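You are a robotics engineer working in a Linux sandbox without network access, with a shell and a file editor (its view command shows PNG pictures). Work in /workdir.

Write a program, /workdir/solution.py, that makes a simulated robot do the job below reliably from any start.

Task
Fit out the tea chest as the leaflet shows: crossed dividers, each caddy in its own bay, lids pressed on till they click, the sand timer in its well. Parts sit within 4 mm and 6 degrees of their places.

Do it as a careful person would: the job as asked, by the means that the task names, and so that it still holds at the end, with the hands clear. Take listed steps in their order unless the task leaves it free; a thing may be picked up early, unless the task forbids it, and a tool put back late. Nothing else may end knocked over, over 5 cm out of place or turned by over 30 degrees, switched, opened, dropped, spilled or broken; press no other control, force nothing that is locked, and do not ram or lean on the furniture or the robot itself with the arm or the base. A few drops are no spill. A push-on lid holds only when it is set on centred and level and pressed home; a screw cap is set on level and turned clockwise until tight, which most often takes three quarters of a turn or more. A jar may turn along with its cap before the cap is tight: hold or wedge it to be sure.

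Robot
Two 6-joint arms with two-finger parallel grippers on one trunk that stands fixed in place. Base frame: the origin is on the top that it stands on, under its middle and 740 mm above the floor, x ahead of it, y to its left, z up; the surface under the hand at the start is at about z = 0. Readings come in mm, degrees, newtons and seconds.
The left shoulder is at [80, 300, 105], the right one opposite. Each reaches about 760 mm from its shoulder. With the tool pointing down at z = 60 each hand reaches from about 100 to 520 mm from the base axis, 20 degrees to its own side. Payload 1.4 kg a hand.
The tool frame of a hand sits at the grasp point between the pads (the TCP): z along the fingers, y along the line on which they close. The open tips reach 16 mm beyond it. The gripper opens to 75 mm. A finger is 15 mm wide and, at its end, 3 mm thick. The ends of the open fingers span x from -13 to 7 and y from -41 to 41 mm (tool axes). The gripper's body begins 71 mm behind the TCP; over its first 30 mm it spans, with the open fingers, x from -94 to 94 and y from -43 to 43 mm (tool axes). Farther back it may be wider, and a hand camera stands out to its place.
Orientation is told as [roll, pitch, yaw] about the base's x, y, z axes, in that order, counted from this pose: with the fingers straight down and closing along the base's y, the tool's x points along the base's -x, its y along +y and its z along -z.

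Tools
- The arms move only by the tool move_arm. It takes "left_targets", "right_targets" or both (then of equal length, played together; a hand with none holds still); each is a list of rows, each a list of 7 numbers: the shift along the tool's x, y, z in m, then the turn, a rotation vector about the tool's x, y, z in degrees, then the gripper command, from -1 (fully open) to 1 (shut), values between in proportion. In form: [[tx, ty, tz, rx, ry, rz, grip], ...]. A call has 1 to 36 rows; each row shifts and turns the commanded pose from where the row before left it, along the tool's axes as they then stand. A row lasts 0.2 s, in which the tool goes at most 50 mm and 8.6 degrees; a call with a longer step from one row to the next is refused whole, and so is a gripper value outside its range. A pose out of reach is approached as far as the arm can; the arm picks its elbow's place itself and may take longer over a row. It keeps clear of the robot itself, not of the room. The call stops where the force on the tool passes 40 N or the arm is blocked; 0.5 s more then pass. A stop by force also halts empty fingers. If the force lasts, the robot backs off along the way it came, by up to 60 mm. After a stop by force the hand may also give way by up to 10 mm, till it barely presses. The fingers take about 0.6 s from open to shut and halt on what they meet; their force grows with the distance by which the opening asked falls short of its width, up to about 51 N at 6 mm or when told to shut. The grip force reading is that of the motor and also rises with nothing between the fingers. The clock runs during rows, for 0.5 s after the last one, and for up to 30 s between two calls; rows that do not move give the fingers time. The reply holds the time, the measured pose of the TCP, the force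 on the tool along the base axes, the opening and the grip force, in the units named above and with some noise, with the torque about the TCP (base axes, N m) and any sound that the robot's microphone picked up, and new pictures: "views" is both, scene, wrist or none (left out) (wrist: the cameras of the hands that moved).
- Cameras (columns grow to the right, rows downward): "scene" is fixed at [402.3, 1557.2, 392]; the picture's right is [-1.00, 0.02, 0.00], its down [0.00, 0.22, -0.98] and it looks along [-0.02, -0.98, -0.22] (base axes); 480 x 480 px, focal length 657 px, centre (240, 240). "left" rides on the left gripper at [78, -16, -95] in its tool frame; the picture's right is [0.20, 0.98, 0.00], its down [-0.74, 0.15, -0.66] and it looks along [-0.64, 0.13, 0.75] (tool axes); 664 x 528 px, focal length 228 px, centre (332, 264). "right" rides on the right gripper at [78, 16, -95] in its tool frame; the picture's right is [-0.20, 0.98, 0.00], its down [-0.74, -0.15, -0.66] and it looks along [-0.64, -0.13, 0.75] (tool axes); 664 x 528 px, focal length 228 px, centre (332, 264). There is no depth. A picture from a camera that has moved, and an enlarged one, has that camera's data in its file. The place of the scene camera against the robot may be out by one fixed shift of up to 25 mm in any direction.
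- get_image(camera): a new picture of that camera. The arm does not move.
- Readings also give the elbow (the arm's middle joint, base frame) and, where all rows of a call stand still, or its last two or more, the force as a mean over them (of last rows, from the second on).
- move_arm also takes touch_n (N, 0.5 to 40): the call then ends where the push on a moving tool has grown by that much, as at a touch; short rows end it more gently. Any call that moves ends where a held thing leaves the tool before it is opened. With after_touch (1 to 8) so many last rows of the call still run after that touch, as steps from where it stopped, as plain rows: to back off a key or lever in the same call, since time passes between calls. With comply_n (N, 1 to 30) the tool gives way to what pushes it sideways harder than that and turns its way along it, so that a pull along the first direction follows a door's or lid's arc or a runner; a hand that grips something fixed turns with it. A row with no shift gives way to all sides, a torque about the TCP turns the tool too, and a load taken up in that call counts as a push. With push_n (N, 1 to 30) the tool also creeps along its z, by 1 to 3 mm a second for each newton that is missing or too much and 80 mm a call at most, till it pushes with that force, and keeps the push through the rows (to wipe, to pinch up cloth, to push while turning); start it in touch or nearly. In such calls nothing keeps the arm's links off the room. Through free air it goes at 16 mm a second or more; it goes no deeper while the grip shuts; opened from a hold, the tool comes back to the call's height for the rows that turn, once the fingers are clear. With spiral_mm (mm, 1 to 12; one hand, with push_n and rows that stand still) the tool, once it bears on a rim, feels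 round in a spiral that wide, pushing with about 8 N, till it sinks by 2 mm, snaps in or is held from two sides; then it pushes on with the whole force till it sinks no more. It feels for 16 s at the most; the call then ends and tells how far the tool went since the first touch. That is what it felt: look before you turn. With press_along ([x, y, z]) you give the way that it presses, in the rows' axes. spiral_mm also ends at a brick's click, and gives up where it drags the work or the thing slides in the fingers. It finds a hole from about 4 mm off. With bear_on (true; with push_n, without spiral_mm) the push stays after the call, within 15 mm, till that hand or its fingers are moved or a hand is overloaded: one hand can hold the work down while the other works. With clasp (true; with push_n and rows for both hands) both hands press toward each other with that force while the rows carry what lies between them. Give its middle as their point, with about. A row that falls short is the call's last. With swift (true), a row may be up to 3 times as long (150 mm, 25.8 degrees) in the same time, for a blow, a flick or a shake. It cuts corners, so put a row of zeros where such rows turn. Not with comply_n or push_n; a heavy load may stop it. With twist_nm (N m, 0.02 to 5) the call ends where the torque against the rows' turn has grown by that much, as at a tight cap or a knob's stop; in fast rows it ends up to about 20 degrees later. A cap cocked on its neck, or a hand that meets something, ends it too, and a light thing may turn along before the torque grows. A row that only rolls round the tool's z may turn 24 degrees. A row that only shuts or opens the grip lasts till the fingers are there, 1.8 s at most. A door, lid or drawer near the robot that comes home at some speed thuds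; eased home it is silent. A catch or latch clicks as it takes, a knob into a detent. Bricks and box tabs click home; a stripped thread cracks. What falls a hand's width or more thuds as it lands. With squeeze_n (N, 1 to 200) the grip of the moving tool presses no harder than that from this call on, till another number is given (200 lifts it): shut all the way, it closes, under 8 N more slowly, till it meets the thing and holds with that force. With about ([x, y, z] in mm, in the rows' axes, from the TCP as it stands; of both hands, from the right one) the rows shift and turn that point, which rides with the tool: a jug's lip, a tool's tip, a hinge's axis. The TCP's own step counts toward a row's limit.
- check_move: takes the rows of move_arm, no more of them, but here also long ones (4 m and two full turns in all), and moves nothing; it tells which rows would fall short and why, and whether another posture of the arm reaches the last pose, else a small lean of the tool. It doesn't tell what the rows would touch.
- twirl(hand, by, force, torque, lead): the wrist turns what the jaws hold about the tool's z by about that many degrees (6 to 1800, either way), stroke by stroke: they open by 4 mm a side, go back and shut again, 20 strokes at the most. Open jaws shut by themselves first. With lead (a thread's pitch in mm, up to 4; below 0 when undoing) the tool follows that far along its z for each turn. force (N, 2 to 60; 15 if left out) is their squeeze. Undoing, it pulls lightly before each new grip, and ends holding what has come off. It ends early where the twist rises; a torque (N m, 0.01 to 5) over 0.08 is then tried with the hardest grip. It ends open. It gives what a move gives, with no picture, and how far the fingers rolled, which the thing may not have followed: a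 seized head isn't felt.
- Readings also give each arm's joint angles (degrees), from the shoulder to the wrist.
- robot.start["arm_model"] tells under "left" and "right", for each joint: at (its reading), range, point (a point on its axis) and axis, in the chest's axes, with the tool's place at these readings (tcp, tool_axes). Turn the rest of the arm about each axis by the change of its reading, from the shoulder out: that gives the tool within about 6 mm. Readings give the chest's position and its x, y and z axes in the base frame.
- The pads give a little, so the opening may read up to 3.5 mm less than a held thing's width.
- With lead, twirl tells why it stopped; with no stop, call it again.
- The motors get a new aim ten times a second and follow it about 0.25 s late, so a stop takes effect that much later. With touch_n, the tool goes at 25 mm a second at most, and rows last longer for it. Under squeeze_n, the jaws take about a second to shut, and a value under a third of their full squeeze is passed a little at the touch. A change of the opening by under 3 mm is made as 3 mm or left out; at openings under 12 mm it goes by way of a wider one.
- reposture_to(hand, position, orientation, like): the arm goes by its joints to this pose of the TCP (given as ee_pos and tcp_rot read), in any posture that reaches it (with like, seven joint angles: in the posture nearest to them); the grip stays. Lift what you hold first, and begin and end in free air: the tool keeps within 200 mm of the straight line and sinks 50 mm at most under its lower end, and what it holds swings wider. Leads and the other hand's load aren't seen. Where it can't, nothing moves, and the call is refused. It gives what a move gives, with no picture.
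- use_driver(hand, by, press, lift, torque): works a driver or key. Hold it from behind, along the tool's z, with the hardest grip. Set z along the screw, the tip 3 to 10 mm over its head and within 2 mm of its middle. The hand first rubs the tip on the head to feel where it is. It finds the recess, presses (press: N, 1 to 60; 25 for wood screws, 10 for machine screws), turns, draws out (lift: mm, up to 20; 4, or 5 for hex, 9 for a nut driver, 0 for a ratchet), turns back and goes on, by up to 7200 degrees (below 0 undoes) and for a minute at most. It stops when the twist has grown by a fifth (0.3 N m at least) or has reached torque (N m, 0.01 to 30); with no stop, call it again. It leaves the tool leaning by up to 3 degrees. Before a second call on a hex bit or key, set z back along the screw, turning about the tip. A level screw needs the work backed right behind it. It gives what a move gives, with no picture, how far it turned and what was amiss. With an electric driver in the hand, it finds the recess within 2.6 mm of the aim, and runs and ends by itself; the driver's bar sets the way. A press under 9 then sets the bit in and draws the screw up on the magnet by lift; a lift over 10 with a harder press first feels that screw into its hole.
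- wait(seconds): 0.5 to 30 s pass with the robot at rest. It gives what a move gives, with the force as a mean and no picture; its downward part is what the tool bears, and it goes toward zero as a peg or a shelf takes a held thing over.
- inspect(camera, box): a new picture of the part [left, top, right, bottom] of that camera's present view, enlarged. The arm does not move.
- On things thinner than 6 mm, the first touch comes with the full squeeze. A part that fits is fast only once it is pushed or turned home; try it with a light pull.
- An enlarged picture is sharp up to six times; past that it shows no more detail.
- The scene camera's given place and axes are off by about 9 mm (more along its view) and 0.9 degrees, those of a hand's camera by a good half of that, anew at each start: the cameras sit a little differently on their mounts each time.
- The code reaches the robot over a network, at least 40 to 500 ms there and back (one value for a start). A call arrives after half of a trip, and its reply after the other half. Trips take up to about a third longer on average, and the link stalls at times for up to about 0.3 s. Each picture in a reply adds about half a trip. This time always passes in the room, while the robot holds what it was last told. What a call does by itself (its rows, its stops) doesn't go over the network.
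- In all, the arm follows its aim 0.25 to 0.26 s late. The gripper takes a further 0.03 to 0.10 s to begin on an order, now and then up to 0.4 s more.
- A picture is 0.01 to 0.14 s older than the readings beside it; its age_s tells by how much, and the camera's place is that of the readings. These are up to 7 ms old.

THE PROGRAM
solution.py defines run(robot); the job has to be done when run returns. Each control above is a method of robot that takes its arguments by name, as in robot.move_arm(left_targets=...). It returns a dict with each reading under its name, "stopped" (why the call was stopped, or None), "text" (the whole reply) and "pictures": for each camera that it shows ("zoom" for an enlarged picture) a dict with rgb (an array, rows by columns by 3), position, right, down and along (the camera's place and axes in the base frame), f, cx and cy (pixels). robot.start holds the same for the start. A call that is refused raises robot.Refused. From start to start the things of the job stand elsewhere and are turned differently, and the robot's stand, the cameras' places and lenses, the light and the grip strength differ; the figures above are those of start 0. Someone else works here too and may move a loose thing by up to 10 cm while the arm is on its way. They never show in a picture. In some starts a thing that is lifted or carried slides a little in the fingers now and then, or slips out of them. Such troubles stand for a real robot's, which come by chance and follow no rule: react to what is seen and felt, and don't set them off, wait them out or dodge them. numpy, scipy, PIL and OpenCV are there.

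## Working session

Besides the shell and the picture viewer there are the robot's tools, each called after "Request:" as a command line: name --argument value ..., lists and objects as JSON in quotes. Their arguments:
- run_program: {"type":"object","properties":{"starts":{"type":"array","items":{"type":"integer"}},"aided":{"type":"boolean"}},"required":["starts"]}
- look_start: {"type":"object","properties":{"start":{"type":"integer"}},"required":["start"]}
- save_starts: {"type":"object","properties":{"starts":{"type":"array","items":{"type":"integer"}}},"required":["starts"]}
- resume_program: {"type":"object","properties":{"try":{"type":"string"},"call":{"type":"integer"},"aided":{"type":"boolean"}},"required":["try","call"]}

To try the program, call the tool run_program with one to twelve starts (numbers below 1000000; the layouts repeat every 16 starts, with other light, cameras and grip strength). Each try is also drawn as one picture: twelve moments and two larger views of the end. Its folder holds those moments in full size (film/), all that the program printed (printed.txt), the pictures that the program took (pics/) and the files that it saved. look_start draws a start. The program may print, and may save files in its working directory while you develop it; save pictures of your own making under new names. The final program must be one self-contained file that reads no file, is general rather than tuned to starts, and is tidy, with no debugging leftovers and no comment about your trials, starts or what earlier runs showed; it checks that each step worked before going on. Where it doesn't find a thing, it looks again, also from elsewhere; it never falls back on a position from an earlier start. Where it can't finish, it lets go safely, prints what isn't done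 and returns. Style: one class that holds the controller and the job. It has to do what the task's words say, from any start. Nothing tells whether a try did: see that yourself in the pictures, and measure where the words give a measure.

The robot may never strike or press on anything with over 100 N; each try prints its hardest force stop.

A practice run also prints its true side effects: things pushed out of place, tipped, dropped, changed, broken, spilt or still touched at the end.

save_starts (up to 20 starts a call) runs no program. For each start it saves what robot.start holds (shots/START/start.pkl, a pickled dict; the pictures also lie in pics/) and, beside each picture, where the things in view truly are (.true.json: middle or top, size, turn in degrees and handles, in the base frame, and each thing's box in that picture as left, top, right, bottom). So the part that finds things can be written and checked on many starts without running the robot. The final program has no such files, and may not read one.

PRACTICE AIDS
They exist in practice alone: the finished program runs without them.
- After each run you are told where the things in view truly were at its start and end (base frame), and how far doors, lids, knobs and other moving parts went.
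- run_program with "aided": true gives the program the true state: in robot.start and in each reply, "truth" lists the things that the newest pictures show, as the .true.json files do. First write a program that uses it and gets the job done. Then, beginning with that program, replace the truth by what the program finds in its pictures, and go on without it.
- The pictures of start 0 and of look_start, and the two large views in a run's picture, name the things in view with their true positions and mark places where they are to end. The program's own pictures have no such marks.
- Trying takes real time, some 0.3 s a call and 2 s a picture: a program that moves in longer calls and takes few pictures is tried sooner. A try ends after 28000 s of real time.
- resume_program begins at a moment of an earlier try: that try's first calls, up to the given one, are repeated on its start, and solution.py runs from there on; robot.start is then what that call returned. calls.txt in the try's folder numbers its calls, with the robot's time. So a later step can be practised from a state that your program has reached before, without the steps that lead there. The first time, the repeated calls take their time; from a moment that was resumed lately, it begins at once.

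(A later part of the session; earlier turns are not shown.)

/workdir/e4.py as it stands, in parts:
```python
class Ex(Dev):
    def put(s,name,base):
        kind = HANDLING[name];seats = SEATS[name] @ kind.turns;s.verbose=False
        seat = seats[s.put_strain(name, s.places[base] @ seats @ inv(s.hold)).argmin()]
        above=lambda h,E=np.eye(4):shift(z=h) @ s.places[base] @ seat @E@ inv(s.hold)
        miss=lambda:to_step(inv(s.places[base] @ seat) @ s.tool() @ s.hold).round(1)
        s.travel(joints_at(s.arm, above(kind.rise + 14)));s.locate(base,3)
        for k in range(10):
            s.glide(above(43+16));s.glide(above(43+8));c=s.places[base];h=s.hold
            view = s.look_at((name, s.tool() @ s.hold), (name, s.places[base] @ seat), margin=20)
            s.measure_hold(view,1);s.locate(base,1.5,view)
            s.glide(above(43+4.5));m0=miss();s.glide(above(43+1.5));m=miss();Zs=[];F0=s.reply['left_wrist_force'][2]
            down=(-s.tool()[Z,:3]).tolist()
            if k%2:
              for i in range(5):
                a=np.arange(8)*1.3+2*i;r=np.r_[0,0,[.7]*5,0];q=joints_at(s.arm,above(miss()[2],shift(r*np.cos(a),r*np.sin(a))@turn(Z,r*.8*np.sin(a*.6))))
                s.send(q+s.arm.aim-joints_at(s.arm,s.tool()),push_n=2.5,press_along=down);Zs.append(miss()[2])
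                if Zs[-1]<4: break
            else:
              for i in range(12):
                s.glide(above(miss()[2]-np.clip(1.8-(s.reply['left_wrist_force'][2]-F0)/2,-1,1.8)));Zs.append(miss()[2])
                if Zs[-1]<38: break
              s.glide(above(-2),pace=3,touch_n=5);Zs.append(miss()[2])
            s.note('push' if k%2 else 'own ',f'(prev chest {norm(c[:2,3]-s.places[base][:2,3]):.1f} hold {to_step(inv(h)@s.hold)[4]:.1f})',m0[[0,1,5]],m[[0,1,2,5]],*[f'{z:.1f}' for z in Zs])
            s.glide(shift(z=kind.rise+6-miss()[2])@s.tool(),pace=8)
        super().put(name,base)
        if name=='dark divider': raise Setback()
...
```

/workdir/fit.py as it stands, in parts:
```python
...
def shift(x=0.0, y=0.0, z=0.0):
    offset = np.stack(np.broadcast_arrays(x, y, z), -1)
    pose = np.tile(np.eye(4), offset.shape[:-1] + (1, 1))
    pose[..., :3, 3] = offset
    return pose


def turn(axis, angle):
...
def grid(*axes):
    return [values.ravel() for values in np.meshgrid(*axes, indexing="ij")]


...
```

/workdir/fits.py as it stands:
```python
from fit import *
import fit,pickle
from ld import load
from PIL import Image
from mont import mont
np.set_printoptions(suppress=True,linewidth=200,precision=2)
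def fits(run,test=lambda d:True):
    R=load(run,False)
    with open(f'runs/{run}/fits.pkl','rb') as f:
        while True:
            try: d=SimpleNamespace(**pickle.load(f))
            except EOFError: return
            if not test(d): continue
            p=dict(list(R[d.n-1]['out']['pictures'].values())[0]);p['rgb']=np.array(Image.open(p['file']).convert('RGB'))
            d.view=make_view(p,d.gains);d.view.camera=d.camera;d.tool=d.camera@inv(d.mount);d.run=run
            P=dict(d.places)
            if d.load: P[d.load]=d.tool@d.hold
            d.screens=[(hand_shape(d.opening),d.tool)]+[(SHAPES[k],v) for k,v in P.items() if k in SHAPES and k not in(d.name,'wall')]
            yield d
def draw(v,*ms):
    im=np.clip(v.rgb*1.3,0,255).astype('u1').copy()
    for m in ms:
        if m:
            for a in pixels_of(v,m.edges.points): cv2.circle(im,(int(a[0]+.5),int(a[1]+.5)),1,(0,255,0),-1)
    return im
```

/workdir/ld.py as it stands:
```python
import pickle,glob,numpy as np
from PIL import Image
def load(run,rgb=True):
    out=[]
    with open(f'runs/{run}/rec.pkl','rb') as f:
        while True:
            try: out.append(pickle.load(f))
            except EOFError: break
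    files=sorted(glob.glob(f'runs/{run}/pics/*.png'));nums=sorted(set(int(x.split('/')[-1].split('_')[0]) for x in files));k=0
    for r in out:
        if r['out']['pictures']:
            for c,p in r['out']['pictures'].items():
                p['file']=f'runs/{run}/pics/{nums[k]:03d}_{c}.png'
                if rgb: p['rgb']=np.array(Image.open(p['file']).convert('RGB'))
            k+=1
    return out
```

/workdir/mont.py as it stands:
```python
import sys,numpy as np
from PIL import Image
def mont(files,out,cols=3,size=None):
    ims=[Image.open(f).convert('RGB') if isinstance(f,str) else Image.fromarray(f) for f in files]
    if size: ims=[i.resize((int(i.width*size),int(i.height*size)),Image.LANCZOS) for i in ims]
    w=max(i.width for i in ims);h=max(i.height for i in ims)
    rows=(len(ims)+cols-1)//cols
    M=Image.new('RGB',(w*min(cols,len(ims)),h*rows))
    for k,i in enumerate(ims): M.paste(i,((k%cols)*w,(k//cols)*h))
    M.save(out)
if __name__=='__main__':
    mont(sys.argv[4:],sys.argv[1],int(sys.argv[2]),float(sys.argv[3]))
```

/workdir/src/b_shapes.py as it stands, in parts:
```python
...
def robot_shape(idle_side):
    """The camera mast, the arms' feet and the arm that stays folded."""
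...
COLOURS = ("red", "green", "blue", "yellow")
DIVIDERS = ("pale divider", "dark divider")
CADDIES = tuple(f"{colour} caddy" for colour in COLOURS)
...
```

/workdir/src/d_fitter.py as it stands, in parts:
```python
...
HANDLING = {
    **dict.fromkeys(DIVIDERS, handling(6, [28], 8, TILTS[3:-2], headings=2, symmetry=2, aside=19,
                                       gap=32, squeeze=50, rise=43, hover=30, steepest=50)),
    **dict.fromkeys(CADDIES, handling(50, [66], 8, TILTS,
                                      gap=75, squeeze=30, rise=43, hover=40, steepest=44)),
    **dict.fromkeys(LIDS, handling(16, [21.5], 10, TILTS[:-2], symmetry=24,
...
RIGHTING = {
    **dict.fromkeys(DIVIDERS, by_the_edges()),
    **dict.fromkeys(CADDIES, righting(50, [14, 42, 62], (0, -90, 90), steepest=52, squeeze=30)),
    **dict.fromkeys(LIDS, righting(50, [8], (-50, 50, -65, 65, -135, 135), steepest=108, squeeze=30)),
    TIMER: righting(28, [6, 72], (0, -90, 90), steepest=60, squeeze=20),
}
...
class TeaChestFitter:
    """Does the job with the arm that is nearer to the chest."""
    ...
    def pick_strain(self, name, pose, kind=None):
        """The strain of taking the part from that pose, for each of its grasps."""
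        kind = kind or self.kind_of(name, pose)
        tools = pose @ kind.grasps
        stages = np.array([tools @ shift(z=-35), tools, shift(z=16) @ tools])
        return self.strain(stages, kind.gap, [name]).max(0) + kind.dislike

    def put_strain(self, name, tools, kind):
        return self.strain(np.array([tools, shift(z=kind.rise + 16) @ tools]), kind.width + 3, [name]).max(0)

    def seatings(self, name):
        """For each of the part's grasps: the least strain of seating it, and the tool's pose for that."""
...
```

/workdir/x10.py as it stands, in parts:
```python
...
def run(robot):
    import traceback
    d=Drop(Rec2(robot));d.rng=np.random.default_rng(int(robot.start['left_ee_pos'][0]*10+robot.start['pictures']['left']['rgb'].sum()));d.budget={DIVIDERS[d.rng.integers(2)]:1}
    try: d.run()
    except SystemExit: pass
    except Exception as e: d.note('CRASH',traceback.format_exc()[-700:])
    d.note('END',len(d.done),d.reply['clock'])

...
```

```bash
cd /workdir && grep -v " fit \|board" runs/045*/log.txt | cut -c1-200 | head -50
```

```text
[19 11s] examine pale divider 0.94 0.99 1.00 90.33 [375. 225.   4.] 1.71
[19 11s] verdict 1.00
[19 11s] TRUTH [{'centre': [373.0, 225.0, 3.0], 'tilt': 90, 'yaw': 19.0}]
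[20 11s] stand up pale divider 125.81 90.33 0 12 3.69
[30 12s] TROUBLE Setback('the fingers do not get round the pale divider')
[31 12s] stand up pale divider 125.79 90.47 0 12 3.99
[42 13s] TROUBLE Setback('the fingers do not get round the pale divider')
[43 14s] stand up pale divider 126.06 90.32 0 12 3.69
[55 15s] closed 42.20 [ 1.15 -0.72 -2.36  0.1   0.02 -0.23]
[57 15s] TROUBLE Setback('there is no room to put the pale divider down')
[57 16s] TROUBLE Setback('there is no room to put the pale divider down')
[57 16s] TROUBLE Setback('there is no room to put the pale divider down')
[57 17s] TROUBLE Setback('there is no room to put the pale divider down')
[57 17s] TROUBLE Setback('there is no room to put the pale divider down')
[57 18s] TROUBLE Setback('there is no room to put the pale divider down')
[57 18s] TROUBLE Setback('there is no room to put the pale divider down')
[57 19s] TROUBLE Setback('there is no room to put the pale divider down')
[57 19s] TROUBLE Setback('there is no room to put the pale divider down')
[57 20s] TROUBLE Setback('there is no room to put the pale divider down')
[57 20s] TROUBLE Setback('there is no room to put the pale divider down')
[57 20s] TROUBLE Setback('there is no room to put the pale divider down')
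[57 21s] TROUBLE Setback('there is no room to put the pale divider down')
[57 21s] STOP ersevere=lambda a,n,r:None if set(n)<=d.done else p(a,n,r)
                                                                       ~^^^^^^^
  File "solution.py", line 2114, in persevere
    super().persevere(attempt,names,rounds)
    ~~~~~~~~~~~~~~~~~^^^^^^^^^^^^^^^^^^^^^^
  File "solution.py", line 1977, in persevere
    raise trouble
  File "solution.py", line 1964, in persevere
    self.set_down()
    ~~~~~~~~~~~~~^^
  File "solution.py", line 1753, in set_down
    caddy, seat = self.perch()
                  ~~~~~~~~~~^^
  File "solution.py", line 1589, in perch
    raise Setback(f"there is no room to put the {name} down")
<run_path>.Setback: there is no room to put the pale divider down

[61 21s] END 0 310.80
```

```bash
cd /workdir && python - <<'E'
from fits import *
R=load('045_start5',False)
for r in R[24:30]+R[50:57]:
    o=r['out'];print(r['n'],r['name'],o.get('left_ee_pos'),o.get('left_tcp_rot'),o.get('left_wrist_force'),bool(o.get('stopped')),[t['centre'] for t in o.get('truth',[]) if t['name']=='dark divider'])
F=list(fits('045_start5',lambda d:d.load))
d=F[0];st=pickle.load(open('runs/044_start5/state.pkl','rb'))
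s=TeaChestFitter(SimpleNamespace(start=R[0]['out']));vars(s).update(st);s.shapes['robot']=robot_shape(s.arm.inward)
s.places=d.places;s.load=name=d.load;s.hold=d.hold;s.kind=RIGHTING[name];print(s.hold)
yaw, aside = grid(range(0, 360, 15), (-15, 15))
seats = shift(z=77) @ turn(Z, yaw) @ turn(X, -90 * np.sign(s.hold[Z, Y])) @ shift(aside, 0, -12)
for c in CADDIES:
    P=s.places[c]@seats;a=s.put_strain(name,P@inv(s.hold),s.kind);b=s.pick_strain(name,P[:,None],HANDLING[name]).min(1)
    print(c,a[::2].astype(int),b.reshape(-1,2).min(1).astype(int),sep='\n')
print(s.seatings(name)[0])
import glob;mont(sorted(glob.glob('runs/045_start5/film/*'))[6:9],'v/m.png',3,.8)
E
```

```text
24 inspect None None None False [[362.0, 320.0, 30.0]]
25 move_arm [384.1, 229.2, 44.0] [-1.9, -0.6, 20.4] [-0.6, 0.7, 0.5] False [[362.0, 320.0, 30.0]]
26 inspect None None None False [[362.0, 320.0, 30.0]]
27 move_arm [381.0, 228.0, 32.9] [-1.9, 0.2, 20.7] [-0.7, 0.0, 0.3] True [[363.0, 321.0, 31.0]]
28 inspect None None None False [[363.0, 321.0, 31.0]]
29 move_arm [379.5, 227.5, 31.1] [-1.9, 0.4, 20.6] [-2.4, 0.0, -0.2] True [[364.0, 321.0, 31.0]]
50 inspect None None None False [[363.0, 321.0, 30.0]]
51 move_arm [382.3, 227.0, 31.1] [-1.7, -0.5, 20.4] [-2.0, -0.5, -0.1] True [[364.0, 321.0, 30.0]]
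52 inspect None None None False [[364.0, 322.0, 30.0]]
53 move_arm [383.6, 227.8, 18.5] [-1.7, -0.8, 20.6] [-0.4, 0.9, 1.2] False [[360.0, 326.0, 30.0]]
54 move_arm [383.6, 229.1, 17.4] [-1.7, -0.6, 20.8] [-1.4, -1.3, 3.3] False [[360.0, 326.0, 30.0]]
55 move_arm [382.4, 229.3, 33.6] [-1.6, -0.5, 20.8] [-0.6, -0.9, -1.5] False [[360.0, 326.0, 30.0]]
56 inspect None None None False [[360.0, 326.0, 30.0]]
[[ -1.    -0.    -0.01  11.4 ]
 [ -0.01   0.     1.   -21.38]
 [ -0.     1.    -0.    15.38]
 [  0.     0.     0.     1.  ]]
red caddy
[1039 1040 1040 1041 1041 1044 1047 1051 1054 1052 1049 1045 1041 1041 1040 1040 1039 1039 1039 1038 1038 1038 1039 1039]
[ 111 1004 1005  118    6    4    4    6    8  110  112 1195 1216 1221 1223 1224 1224 1225 1226  149  134  119  113  111]
green caddy
[   2    3    3    3    3    3    3 1004 1008 1012 1016 1013 1009 1006    5    3    3    3    3    3    3    2    2    2]
[ 122  117  116  117  118  117  115  117  118  124  143 1020 1033 1048 1064 1080 1095 1094 1078 1061 1045 1033 1020 1008]
blue caddy
[   3    3    3    3 1003 1007 1010 1014 1015 1011 1008 1004    4    3    3    3    3    3    2    2    2    2    3    3]
[1012 1016 1009  150  148  150 1005 1007 1008 1037 1072 1108 1214 1222 1223 1223 1161 1099 1074 1027 1012 1011 1010 1011]
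yellow caddy
[   3    3    3    4 1005 1009 1013 1017 1012 1008 1005    4    3    3    3    3    3    2    2    2    2    2    3    3]
[ 116  121  121  121  124 1005 1007 1008 1026 1040 1055 1073 1089 1105 1096 1080 1062 1046 1035 1026 1018  120  118  115]
[  0.58   0.58   0.75   0.75   0.96   0.96   1.18   1.18   2.99   2.99   5.63   5.63 106.51 106.51 106.98 106.98]
```

View /workdir/v/m.png

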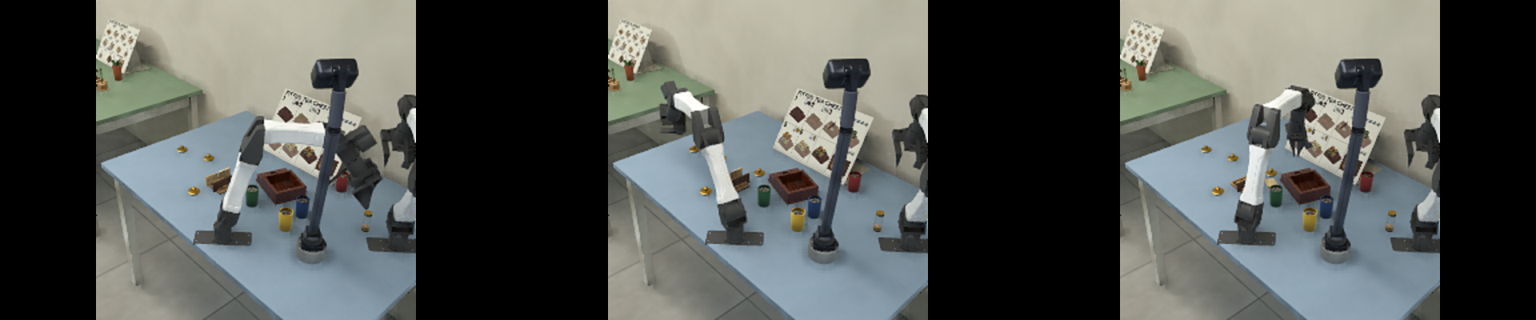

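```bash
cd /workdir && ls && wc -l src/*.py && cat build.py && cat ed.py && cat src/a_geometry.py src/b_shapes.py
```

```text
build.py
cal.pkl
col.pkl
dev.py
dev0.py
dv.py
e1.py
e10.py
e11.py
e12.py
e13.py
e14.py
e15.py
e16.py
e17.py
e2.py
e3.py
e4.py
e5.py
e6.py
e7.py
e8.py
e9.py
ed.py
ex
final_v1.py
fit.py
fits.py
fl
fric.py
j4.py
jj.py
kin.py
kin2.py
kin3.py
kin4.py
kin5.pkl
kin5.py
kin6.py
kin7.py
lab.py
lathefit.py
ld.py
lg
lint.py
maps.py
mont.py
moves.py
ok.py
p1.py
p2.py
pics
plan.py
pr.py
pr2.py
press.py
rec.py
replay.py
rng
rp
runs
shots
slides.py
slips.py
solution.py
src
src_ctx2
src_ctx4
src_ctx5
src_ctx6
start0
strips.pkl
t1.py
t10.py
t11.py
t12.py
t13.py
t14.py
t15.py
t16.py
t17.py
t2.py
t3.py
t4.py
t5.py
t6.py
t7.py
t8.py
t9.py
th.py
tr.py
trace.py
truth.py
tw.py
twist.py
v
vis0.py
wig
woods.pkl
x1.py
x10.py
x2.py
x3.py
x4.py
x5.py
x6.py
x7.py
x8.py
x9.py
yaw.py
   138 src/a_geometry.py
   231 src/b_shapes.py
   323 src/c_vision.py
  1313 src/d_fitter.py
  2005 total
import sys,glob,re
s='\n\n'.join(open(f).read().rstrip('\n')+'\n' for f in sorted(glob.glob('src/*.py')))
open('fit.py','w').write(s)
if len(sys.argv)==1:
    s=''.join(l for l in s.splitlines(True) if not re.match(r'\s*self\.(note\(|report\(|misfit =)',l))
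for f in sys.argv[1:]: s+='\n\n'+(open(f).read() if f.endswith('.py') else f)
open('solution.py','w').write(s)
def sub(f,a,b,cnt=1):
    s=open(f).read();assert a in s,(f,a);open(f,'w').write(s.replace(a,b,cnt))
def between(f,a,b,new):
    s=open(f).read();i=s.index(a);j=s.index(b,i) if b else len(s);open(f,'w').write(s[:i]+new+s[j:])
A,B,C,D='src/a_geometry.py','src/b_shapes.py','src/c_vision.py','src/d_fitter.py'
"""Fits out the tea chest: crossed dividers, four caddies, their lids and the sand timer.

Lengths are in mm and angles in degrees. A pose is a 4 x 4 matrix; most helpers also take
stacks of poses. Things are found by matching their known shapes to the hand cameras' pictures.
"""
from contextlib import suppress
from functools import partial
from itertools import product
from operator import itemgetter
from types import SimpleNamespace

import cv2
import numpy as np
from numpy.linalg import inv, norm
from scipy import ndimage
from scipy.optimize import least_squares
from scipy.spatial import ConvexHull
from scipy.spatial.transform import Rotation

# ---------------------------------------------------------------------------- poses

X, Y, Z = range(3)
DOWN = np.diag([-1.0, 1.0, -1.0, 1.0])


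def shift(x=0.0, y=0.0, z=0.0):
    offset = np.stack(np.broadcast_arrays(x, y, z), -1)
    pose = np.tile(np.eye(4), offset.shape[:-1] + (1, 1))
    pose[..., :3, 3] = offset
    return pose


def turn(axis, angle):
    angle = np.radians(angle)
    pose = np.tile(np.eye(4), np.shape(angle) + (1, 1))
    i, j = (axis + 1) % 3, (axis + 2) % 3
    pose[..., i, i] = pose[..., j, j] = np.cos(angle)
    pose[..., j, i], pose[..., i, j] = np.sin(angle), -np.sin(angle)
    return pose


def to_pose(step):
    """The pose of a shift and a rotation vector."""
    step = np.array(step, float)
    pose = shift(step[..., 0], step[..., 1], step[..., 2])
    spin = Rotation.from_rotvec(step[..., 3:].reshape(-1, 3), degrees=True)
    pose[..., :3, :3] = spin.as_matrix().reshape(step.shape[:-1] + (3, 3))
    return pose


def to_step(pose):
    spin = Rotation.from_matrix(pose[..., :3, :3]).as_rotvec(degrees=True)
    return np.concatenate([pose[..., :3, 3], spin], -1)


def moved(pose, points):
    """Points (n x 3) carried by a pose, or by each pose of a stack."""
    return np.asarray(points) @ np.swapaxes(pose[..., :3, :3], -1, -2) + pose[..., None, :3, 3]


def wrapped(angle):
    return (angle + 180) % 360 - 180


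def bearing(vector):
    return np.degrees(np.arctan2(vector[..., Y], vector[..., X]))


def heading(pose):
    return bearing(pose[..., :3, X])


def lean(pose):
    return np.degrees(np.arccos(np.clip(pose[..., Z, Z], -1, 1)))


def levelled(pose, limit=25.0):
    """The pose set upright, unless it leans by more than the limit."""
    return shift(*pose[:3, 3]) @ turn(Z, heading(pose)) if lean(pose) < limit else pose


def grid(*axes):
    return [values.ravel() for values in np.meshgrid(*axes, indexing="ij")]


# ---------------------------------------------------------------------------- the arms

SHOULDER, UPPER_ARM, FOREARM, ELBOW_CRANK, WRIST = 20.0, 264.0, 252.24, 13.76, 74.0
TCP_OFFSET = np.array([44.0, 0.0, 166.3])
JOINT_AXES = (Z, Y, Y, Y, X, Z)


def link_poses(joints):
    """The poses of the six links and of the tool, in the frame of the arm's foot."""
    q = np.moveaxis(np.asarray(joints, float), -1, 0)
    poses = [turn(Z, q[0])]
    for link in (shift(x=SHOULDER) @ turn(Y, q[1]),
                 shift(z=UPPER_ARM) @ turn(Y, q[2] - ELBOW_CRANK),
                 shift(z=FOREARM) @ turn(Y, q[3] + ELBOW_CRANK - 180),
                 shift(z=-WRIST) @ turn(X, q[4]),
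                 turn(Z, q[5]),
                 DOWN @ shift(*TCP_OFFSET)):
        poses.append(poses[-1] @ link)
    return poses


def joints_for(tool):
    """The inverse of link_poses; the elbow is straight where the pose is too far away."""
    wrist = tool[..., :3, 3] - tool[..., :3, :3] @ TCP_OFFSET
    swing = bearing(wrist)
    rest = turn(Z, -swing) @ tool @ DOWN
    pitch = np.arctan2(rest[..., X, Z], rest[..., Z, Z])
    side = -np.arcsin(np.clip(rest[..., Y, Z], -1, 1))
    roll = np.arctan2(rest[..., Y, X], rest[..., Y, Y])
    out = norm(wrist[..., :2], axis=-1) - SHOULDER + WRIST * np.sin(pitch)
    up = wrist[..., Z] + WRIST * np.cos(pitch)
    cosine = (out ** 2 + up ** 2 - UPPER_ARM ** 2 - FOREARM ** 2) / (2 * UPPER_ARM * FOREARM)
    bend = np.arccos(np.clip(cosine, -1, 1))
    lift = np.arctan2(out, up) - np.arctan2(FOREARM * np.sin(bend), UPPER_ARM + FOREARM * cosine)
    lift, bend, pitch, side, roll = np.degrees([lift, bend, pitch, side, roll])
    bend = bend + ELBOW_CRANK
    return np.stack([swing, lift, bend, pitch + 180 - lift - bend, side, roll], -1)


def jacobian(joints):
    """The tool's shift and turn (rows) for one radian of each joint (columns)."""
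    *links, tool = link_poses(joints)
    return np.stack([np.concatenate([np.cross(link[..., :3, axis], (tool - link)[..., :3, 3]),
                                     link[..., :3, axis]], -1)
                     for link, axis in zip(links, JOINT_AXES)], -1)


def levers(joints):
    """The lever (m) of the hand's weight about each joint."""
    links = link_poses(joints)
    middle = moved(links[5], [(0, 0, -50)])[..., 0, :]
    return np.stack([np.cross(link[..., :3, axis], link[..., :3, 3] - middle)[..., Z]
                     for link, axis in zip(links, JOINT_AXES)], -1) / 1000
# ---------------------------------------------------------------------------- shapes
# A shape is a set of convex, coloured solids and of short edge pieces. An edge piece is a row
# of its middle, its run and a flag that tells if it shows inside the outline too.

def solid(colour, corners):
    corners = np.array(corners, float)
    planes = np.unique(ConvexHull(corners).equations.round(5), axis=0)
    return SimpleNamespace(colour=colour, corners=corners, planes=planes)


def block(colour, xs, ys, zs):
    return solid(colour, list(product(xs, ys, zs)))


def lathe(colour, *profile):
    return solid(colour, np.vstack([ring(r, z, count=24)[:, :3] for r, z in profile]))


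def line(*corners, sharp=True, pitch=6.0):
    pieces = []
    for start, end in zip(np.array(corners[:-1], float), np.array(corners[1:], float)):
        count = max(1, round(norm(end - start) / pitch))
        run = (end - start) / count
        pieces += [[*(start + (k + 0.5) * run), *run, sharp] for k in range(count)]
    return np.array(pieces)


def frame(xs, ys, z, **style):
    return line(*[(xs[i], ys[j], z) for i, j in ((0, 0), (1, 0), (1, 1), (0, 1), (0, 0))], **style)


def ring(radius, z, x=0.0, sharp=True, count=48):
    angle = np.arange(count) * 2 * np.pi / count
    run, same = 2 * np.pi * radius / count, np.ones(count)
    return np.c_[x + radius * np.cos(angle), radius * np.sin(angle), z * same,
                 -run * np.sin(angle), run * np.cos(angle), 0 * same, sharp * same]


def moved_edges(pose, edges):
    return np.c_[moved(pose, edges[:, :3]), edges[:, 3:6] @ pose[:3, :3].T, edges[:, 6]]


def make_shape(solids, edges=(), drums=(), band=2.0, leans=(0,), mark=None):
    """Gathers what is known of a thing's looks.

    drums: the radius, foot and top of round parts. band: how far from the outline colours count.
    leans: those at which it is looked for after a fall. mark: what tells its lower end, as a colour,
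    a ring, the share of the ring that has that colour, and the cosines to the axis from which it shows.
    """
    corners = np.vstack([part.corners for part in solids])
    middle = (corners.min(0) + corners.max(0)) / 2
    return SimpleNamespace(solids=solids, edges=np.vstack([np.zeros((0, 7)), *edges]), drums=drums,
                           band=band, leans=leans, mark=mark, corners=corners, middle=middle,
                           patch=solids[0].corners.mean(0), height=corners[:, Z].max(),
                           radius=norm(corners - middle, axis=1).max())


def leaning(shape, angle):
    """The pose in which the shape leans by that angle and just touches the table."""
    pose = turn(Y, angle) @ shift(z=-shape.middle[Z])
    return shift(z=-moved(pose, shape.corners)[..., Z].min(-1)) @ pose


def joined(shape, other, pose):
    """The shape with another one on it."""
    solids = [solid(part.colour, moved(pose, part.corners)) for part in other.solids]
    return make_shape(shape.solids + solids, [shape.edges, moved_edges(pose, other.edges)],
                      shape.drums, shape.band)


CHEST_FLOOR, CHEST_RIM, WELL_RIM, WELL_X, BAY, DIVIDER_END = 9.0, 52.0, 34.0, 90.0, 29.5, 60.5


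def chest_shape():
    outer, inner, end, groove = 67.0, 56.0, 112.0, 3.5
    full, tall = (-outer, outer), (0, CHEST_RIM)
    plinth = (-outer - 4, end + 4), (-outer - 4, outer + 4)
    solids = [block("mahogany", *plinth, (2.5, 5.5)),
              block("mahogany", (outer, end), full, (0, WELL_RIM))]
    edges = [frame(full, full, CHEST_RIM), ring(14.9, WELL_RIM, x=WELL_X, count=28),
             frame(*plinth, 2.5, sharp=False, pitch=12), frame(*plinth, 5.5, sharp=False, pitch=12),
             line(*[(x, y, WELL_RIM) for x, y in
                    ((outer, outer), (end, outer), (end, -outer), (outer, -outer))])]
    for side in (-1, 1):
        wall = (side * inner, side * outer)
        solids += [block("mahogany", wall, full, tall), block("mahogany", full, wall, tall)]
        edges += [line((x, side * outer, foot), (x, side * outer, top)) for x, foot, top in
                  ((-outer, 10, CHEST_RIM), (outer, WELL_RIM, CHEST_RIM), (end, 10, WELL_RIM))]
        half_wall = np.vstack([
            line((inner, side * 6, CHEST_RIM), (inner, side * inner, CHEST_RIM)),
            line((inner, side * groove, 20), (inner, side * groove, 48))])
        edges += [moved_edges(turn(Z, angle), half_wall) for angle in (0, 90, 180, 270)]
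    return make_shape(solids, edges, band=5.0)


def divider_shape(colour, slot_on_top):
    long, thick, tall, slot = DIVIDER_END, (-3.0, 3.0), 43.0, 3.5
    mouth, back = (tall, 0.0) if slot_on_top else (0.0, tall)
    solids = [block(colour, (-long, long), thick, (back, tall / 2))]
    edges = [line((-long, y, back), (long, y, back), pitch=5) for y in thick]
    for side in (-1, 1):
        near, far = side * slot, side * long
        solids.append(block(colour, (near, far), thick, (0, tall)))
        edges += [line((near, y, tall / 2), (near, y, mouth), (far, y, mouth), (far, y, back),
                       pitch=4) for y in thick]
        edges += [line((far, -2, z), (far, 2, z), pitch=2) for z in (0, tall)]
    return make_shape(solids, edges, leans=())


def stand_shape():
    plate = (-45, 45), (-50, 50)
    solids = [block("wood", *plate, (0, 8))]
    edges = [frame(*plate, 8), frame(*plate, 0, sharp=False)]
    for y in (-33.5, -18.5, 18.5, 33.5):
        solids.append(block("wood", (-40, 40), (y - 4, y + 4), (0, 20)))
        edges.append(frame((-40, 40), (y - 4, y + 4), 20, pitch=10))
    return make_shape(solids, edges, band=3.0)


LABEL_ENDS = (-58.3, 58.3)


def caddy_shape(colour):
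    return make_shape([lathe(colour, (23.1, 0), (25.1, 2), (25.1, 73.5), (24.7, 74))],
                      [ring(22, 74), ring(24.7, 74), ring(25.1, 2, sharp=False), ring(23.1, 0)], [(25.1, 2, 73.5)],
                      leans=(0, 25, 58, 90, 122, 180), mark=(colour, ring(15, 0), 0.78, (-1, -0.52)))


def lid_shape():
    brim, plug = ((25, 7), (25, 9), (18, 11.3), (5, 13)), ((19.7, 0), (21.7, 2.5), (21.7, 7))
    knob, neck = ((8, 17), (8, 26), (7, 27), (2, 28)), ((5, 10), (5, 18))
    return make_shape([lathe("brass", *profile) for profile in (brim, plug, knob, neck)],
                      [ring(*brim[1]), ring(*brim[0], sharp=False), ring(*plug[0]),
                       ring(*knob[0], count=20), ring(*knob[1], count=20), ring(*knob[2], sharp=False, count=16)],
                      [(8, 17, 26)], leans=(0, 25, 60, 95, 135, 180))


def timer_shape():
    return make_shape([lathe("brass", (14, 69), (14, 78)), lathe("brass", (13, 0), (14, 1), (14, 8.2)),
                       lathe("glass", (13.5, 8.2), (13.5, 69))],
                      [ring(14, z, sharp=z > 1, count=32) for z in (78, 69, 8.2, 1)],
                      [(14, 1, 8.2), (14, 69, 78)],
                      leans=(0, 30, 60, 90, 120), mark=("ink", ring(4, 19), 0.4, (-0.7, 0.7)))


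def leaflet_shape():
    board = [(x, y, z) for x in (-210, 210) for y, z in ((-96, 2), (-94, 0), (45, 265), (47, 264))]
    prop = [(x, y, z) for x in (-170, 170) for y, z in ((-85, 0), (97, 0), (30, 215))]
    return make_shape([solid("paper", board), solid("paper", prop)],
                      [line(board[0], board[4], board[6], board[2], board[0], pitch=15)], band=6.0)


# Cuts through a finger: the depth, the back edge, the inner and the outer face.
FINGER = np.array([(16, -5.1, 0, 2.8), (-10.9, -27.8, 0.4, 7.6), (-45, -66, 0.4, 21.8), (-68, -97, 0.4, 23)])
FINGER_FRONT = 6.6


def hand_shape(opening):
    """The fingers and the gripper's body, in the tool frame."""
    solids = [block("black", (-94, 4), (-44, 44), (-100, -60)),
              block("black", (-74, -14), (-30, 30), (-200, -100))]
    edges = []
    for side in (-1, 1):
        cuts = [[(x, side * (opening / 2 + y), z) for x in (FINGER_FRONT, back) for y in faces]
                for z, back, *faces in FINGER]
        solids += [solid("black", lower + upper) for lower, upper in zip(cuts, cuts[1:])]
        edges += [line(*[cut[k] for cut in cuts[:count]], sharp=False, pitch=4)
                  for k, count in ((0, 2), (1, 3), (2, 2))]
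        edges += [line(cuts[0][0], cuts[0][k], sharp=False, pitch=pitch) for k, pitch in ((1, 1), (2, 3))]
    return make_shape(solids, edges)


def finger_points(opening):
    """Points on the fingers' faces, closest together at the tips."""
    depth, part, face, side = grid((16, 11, 5, -2, -11, -22, -34, -45, -68), (0, 0.3, 0.65, 1),
                                   (0, 1), (-1, 1))
    back, thick = (np.interp(-depth, -FINGER[:, 0], FINGER[:, column]) for column in (1, 3))
    return np.c_[back + part * (FINGER_FRONT - back), side * (opening / 2 + face * thick), depth]


def robot_shape(idle_side):
    """The camera mast, the arms' feet and the arm that stays folded."""
    mast = [(x - 0.47 * z, y, z) for x in (-12, 30) for y in (-18, 18) for z in (30, 700)]
    solids = [lathe("black", (48, 0), (48, 35), (30, 75)), solid("black", mast),
              block("black", (-38, 38), (-36, 36), (0, 95))]
    solids += [block("black", (15, 105), (y - 45, y + 45), (0, 140)) for y in (-300, 300)]
    idle = (idle_side * 250, idle_side * 350)
    solids += [block("black", (-110, 110), idle, (100, 400)), block("black", (0, 290), idle, (215, 520))]
    return make_shape(solids)


COLOURS = ("red", "green", "blue", "yellow")
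DIVIDERS = ("pale divider", "dark divider")
CADDIES = tuple(f"{colour} caddy" for colour in COLOURS)
LIDS = tuple(f"lid {number}" for number in range(1, 5))
TIMER = "sand timer"
IN_STAND = {"pale divider": shift(0, 26, 8), "dark divider": shift(0, -26, 8)}
SHAPES = {"chest": chest_shape(), "stand": stand_shape(), "leaflet": leaflet_shape(), TIMER: timer_shape(),
          "pale divider": divider_shape("wood", True), "dark divider": divider_shape("walnut", False),
          **{name: caddy_shape(colour) for name, colour in zip(CADDIES, COLOURS)},
          **dict.fromkeys(LIDS, lid_shape())}
WALL = make_shape([block("paper", (-1500, 1500), (120, 900), (0, 900))])


def cast(shape, eye, rays, grown=0.0):
    """Where rays from the eye enter each solid, in ray lengths; infinite where they miss."""
    entries = []
    for part in shape.solids:
        height = part.planes[:, :3] @ eye + part.planes[:, 3] - grown
        rate = rays @ part.planes[:, :3].T
        crossing = -height / np.where(rate == 0, 1e-12, rate)
        enter = np.where(rate < 0, crossing, 0).max(1)
        leave = np.where(rate >= 0, crossing, np.inf).min(1)
        entries.append(np.where(enter < leave, enter, np.inf))
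    return np.array(entries)


def boxed(points, corners, margin):
    """Which points lie within the margin of the corners' bounding box."""
    return ((points > corners.min(0) - margin) & (points < corners.max(0) + margin)).all(1)


def distance(shape, pose, points, cap=80.0):
    """How far points are from a shape at least (capped); below zero inside it."""
    local = moved(inv(pose), points.reshape(-1, 3))
    gaps = np.full(len(local), cap)
    near = np.flatnonzero(boxed(local, shape.corners, cap))
    for part in shape.solids:
        close = near[boxed(local[near], part.corners, cap)]
        gaps[close] = np.minimum(gaps[close], (part.planes[:, :3] @ local[close].T + part.planes[:, 3:]).max(0))
    return gaps.reshape(points.shape[:-1])
```

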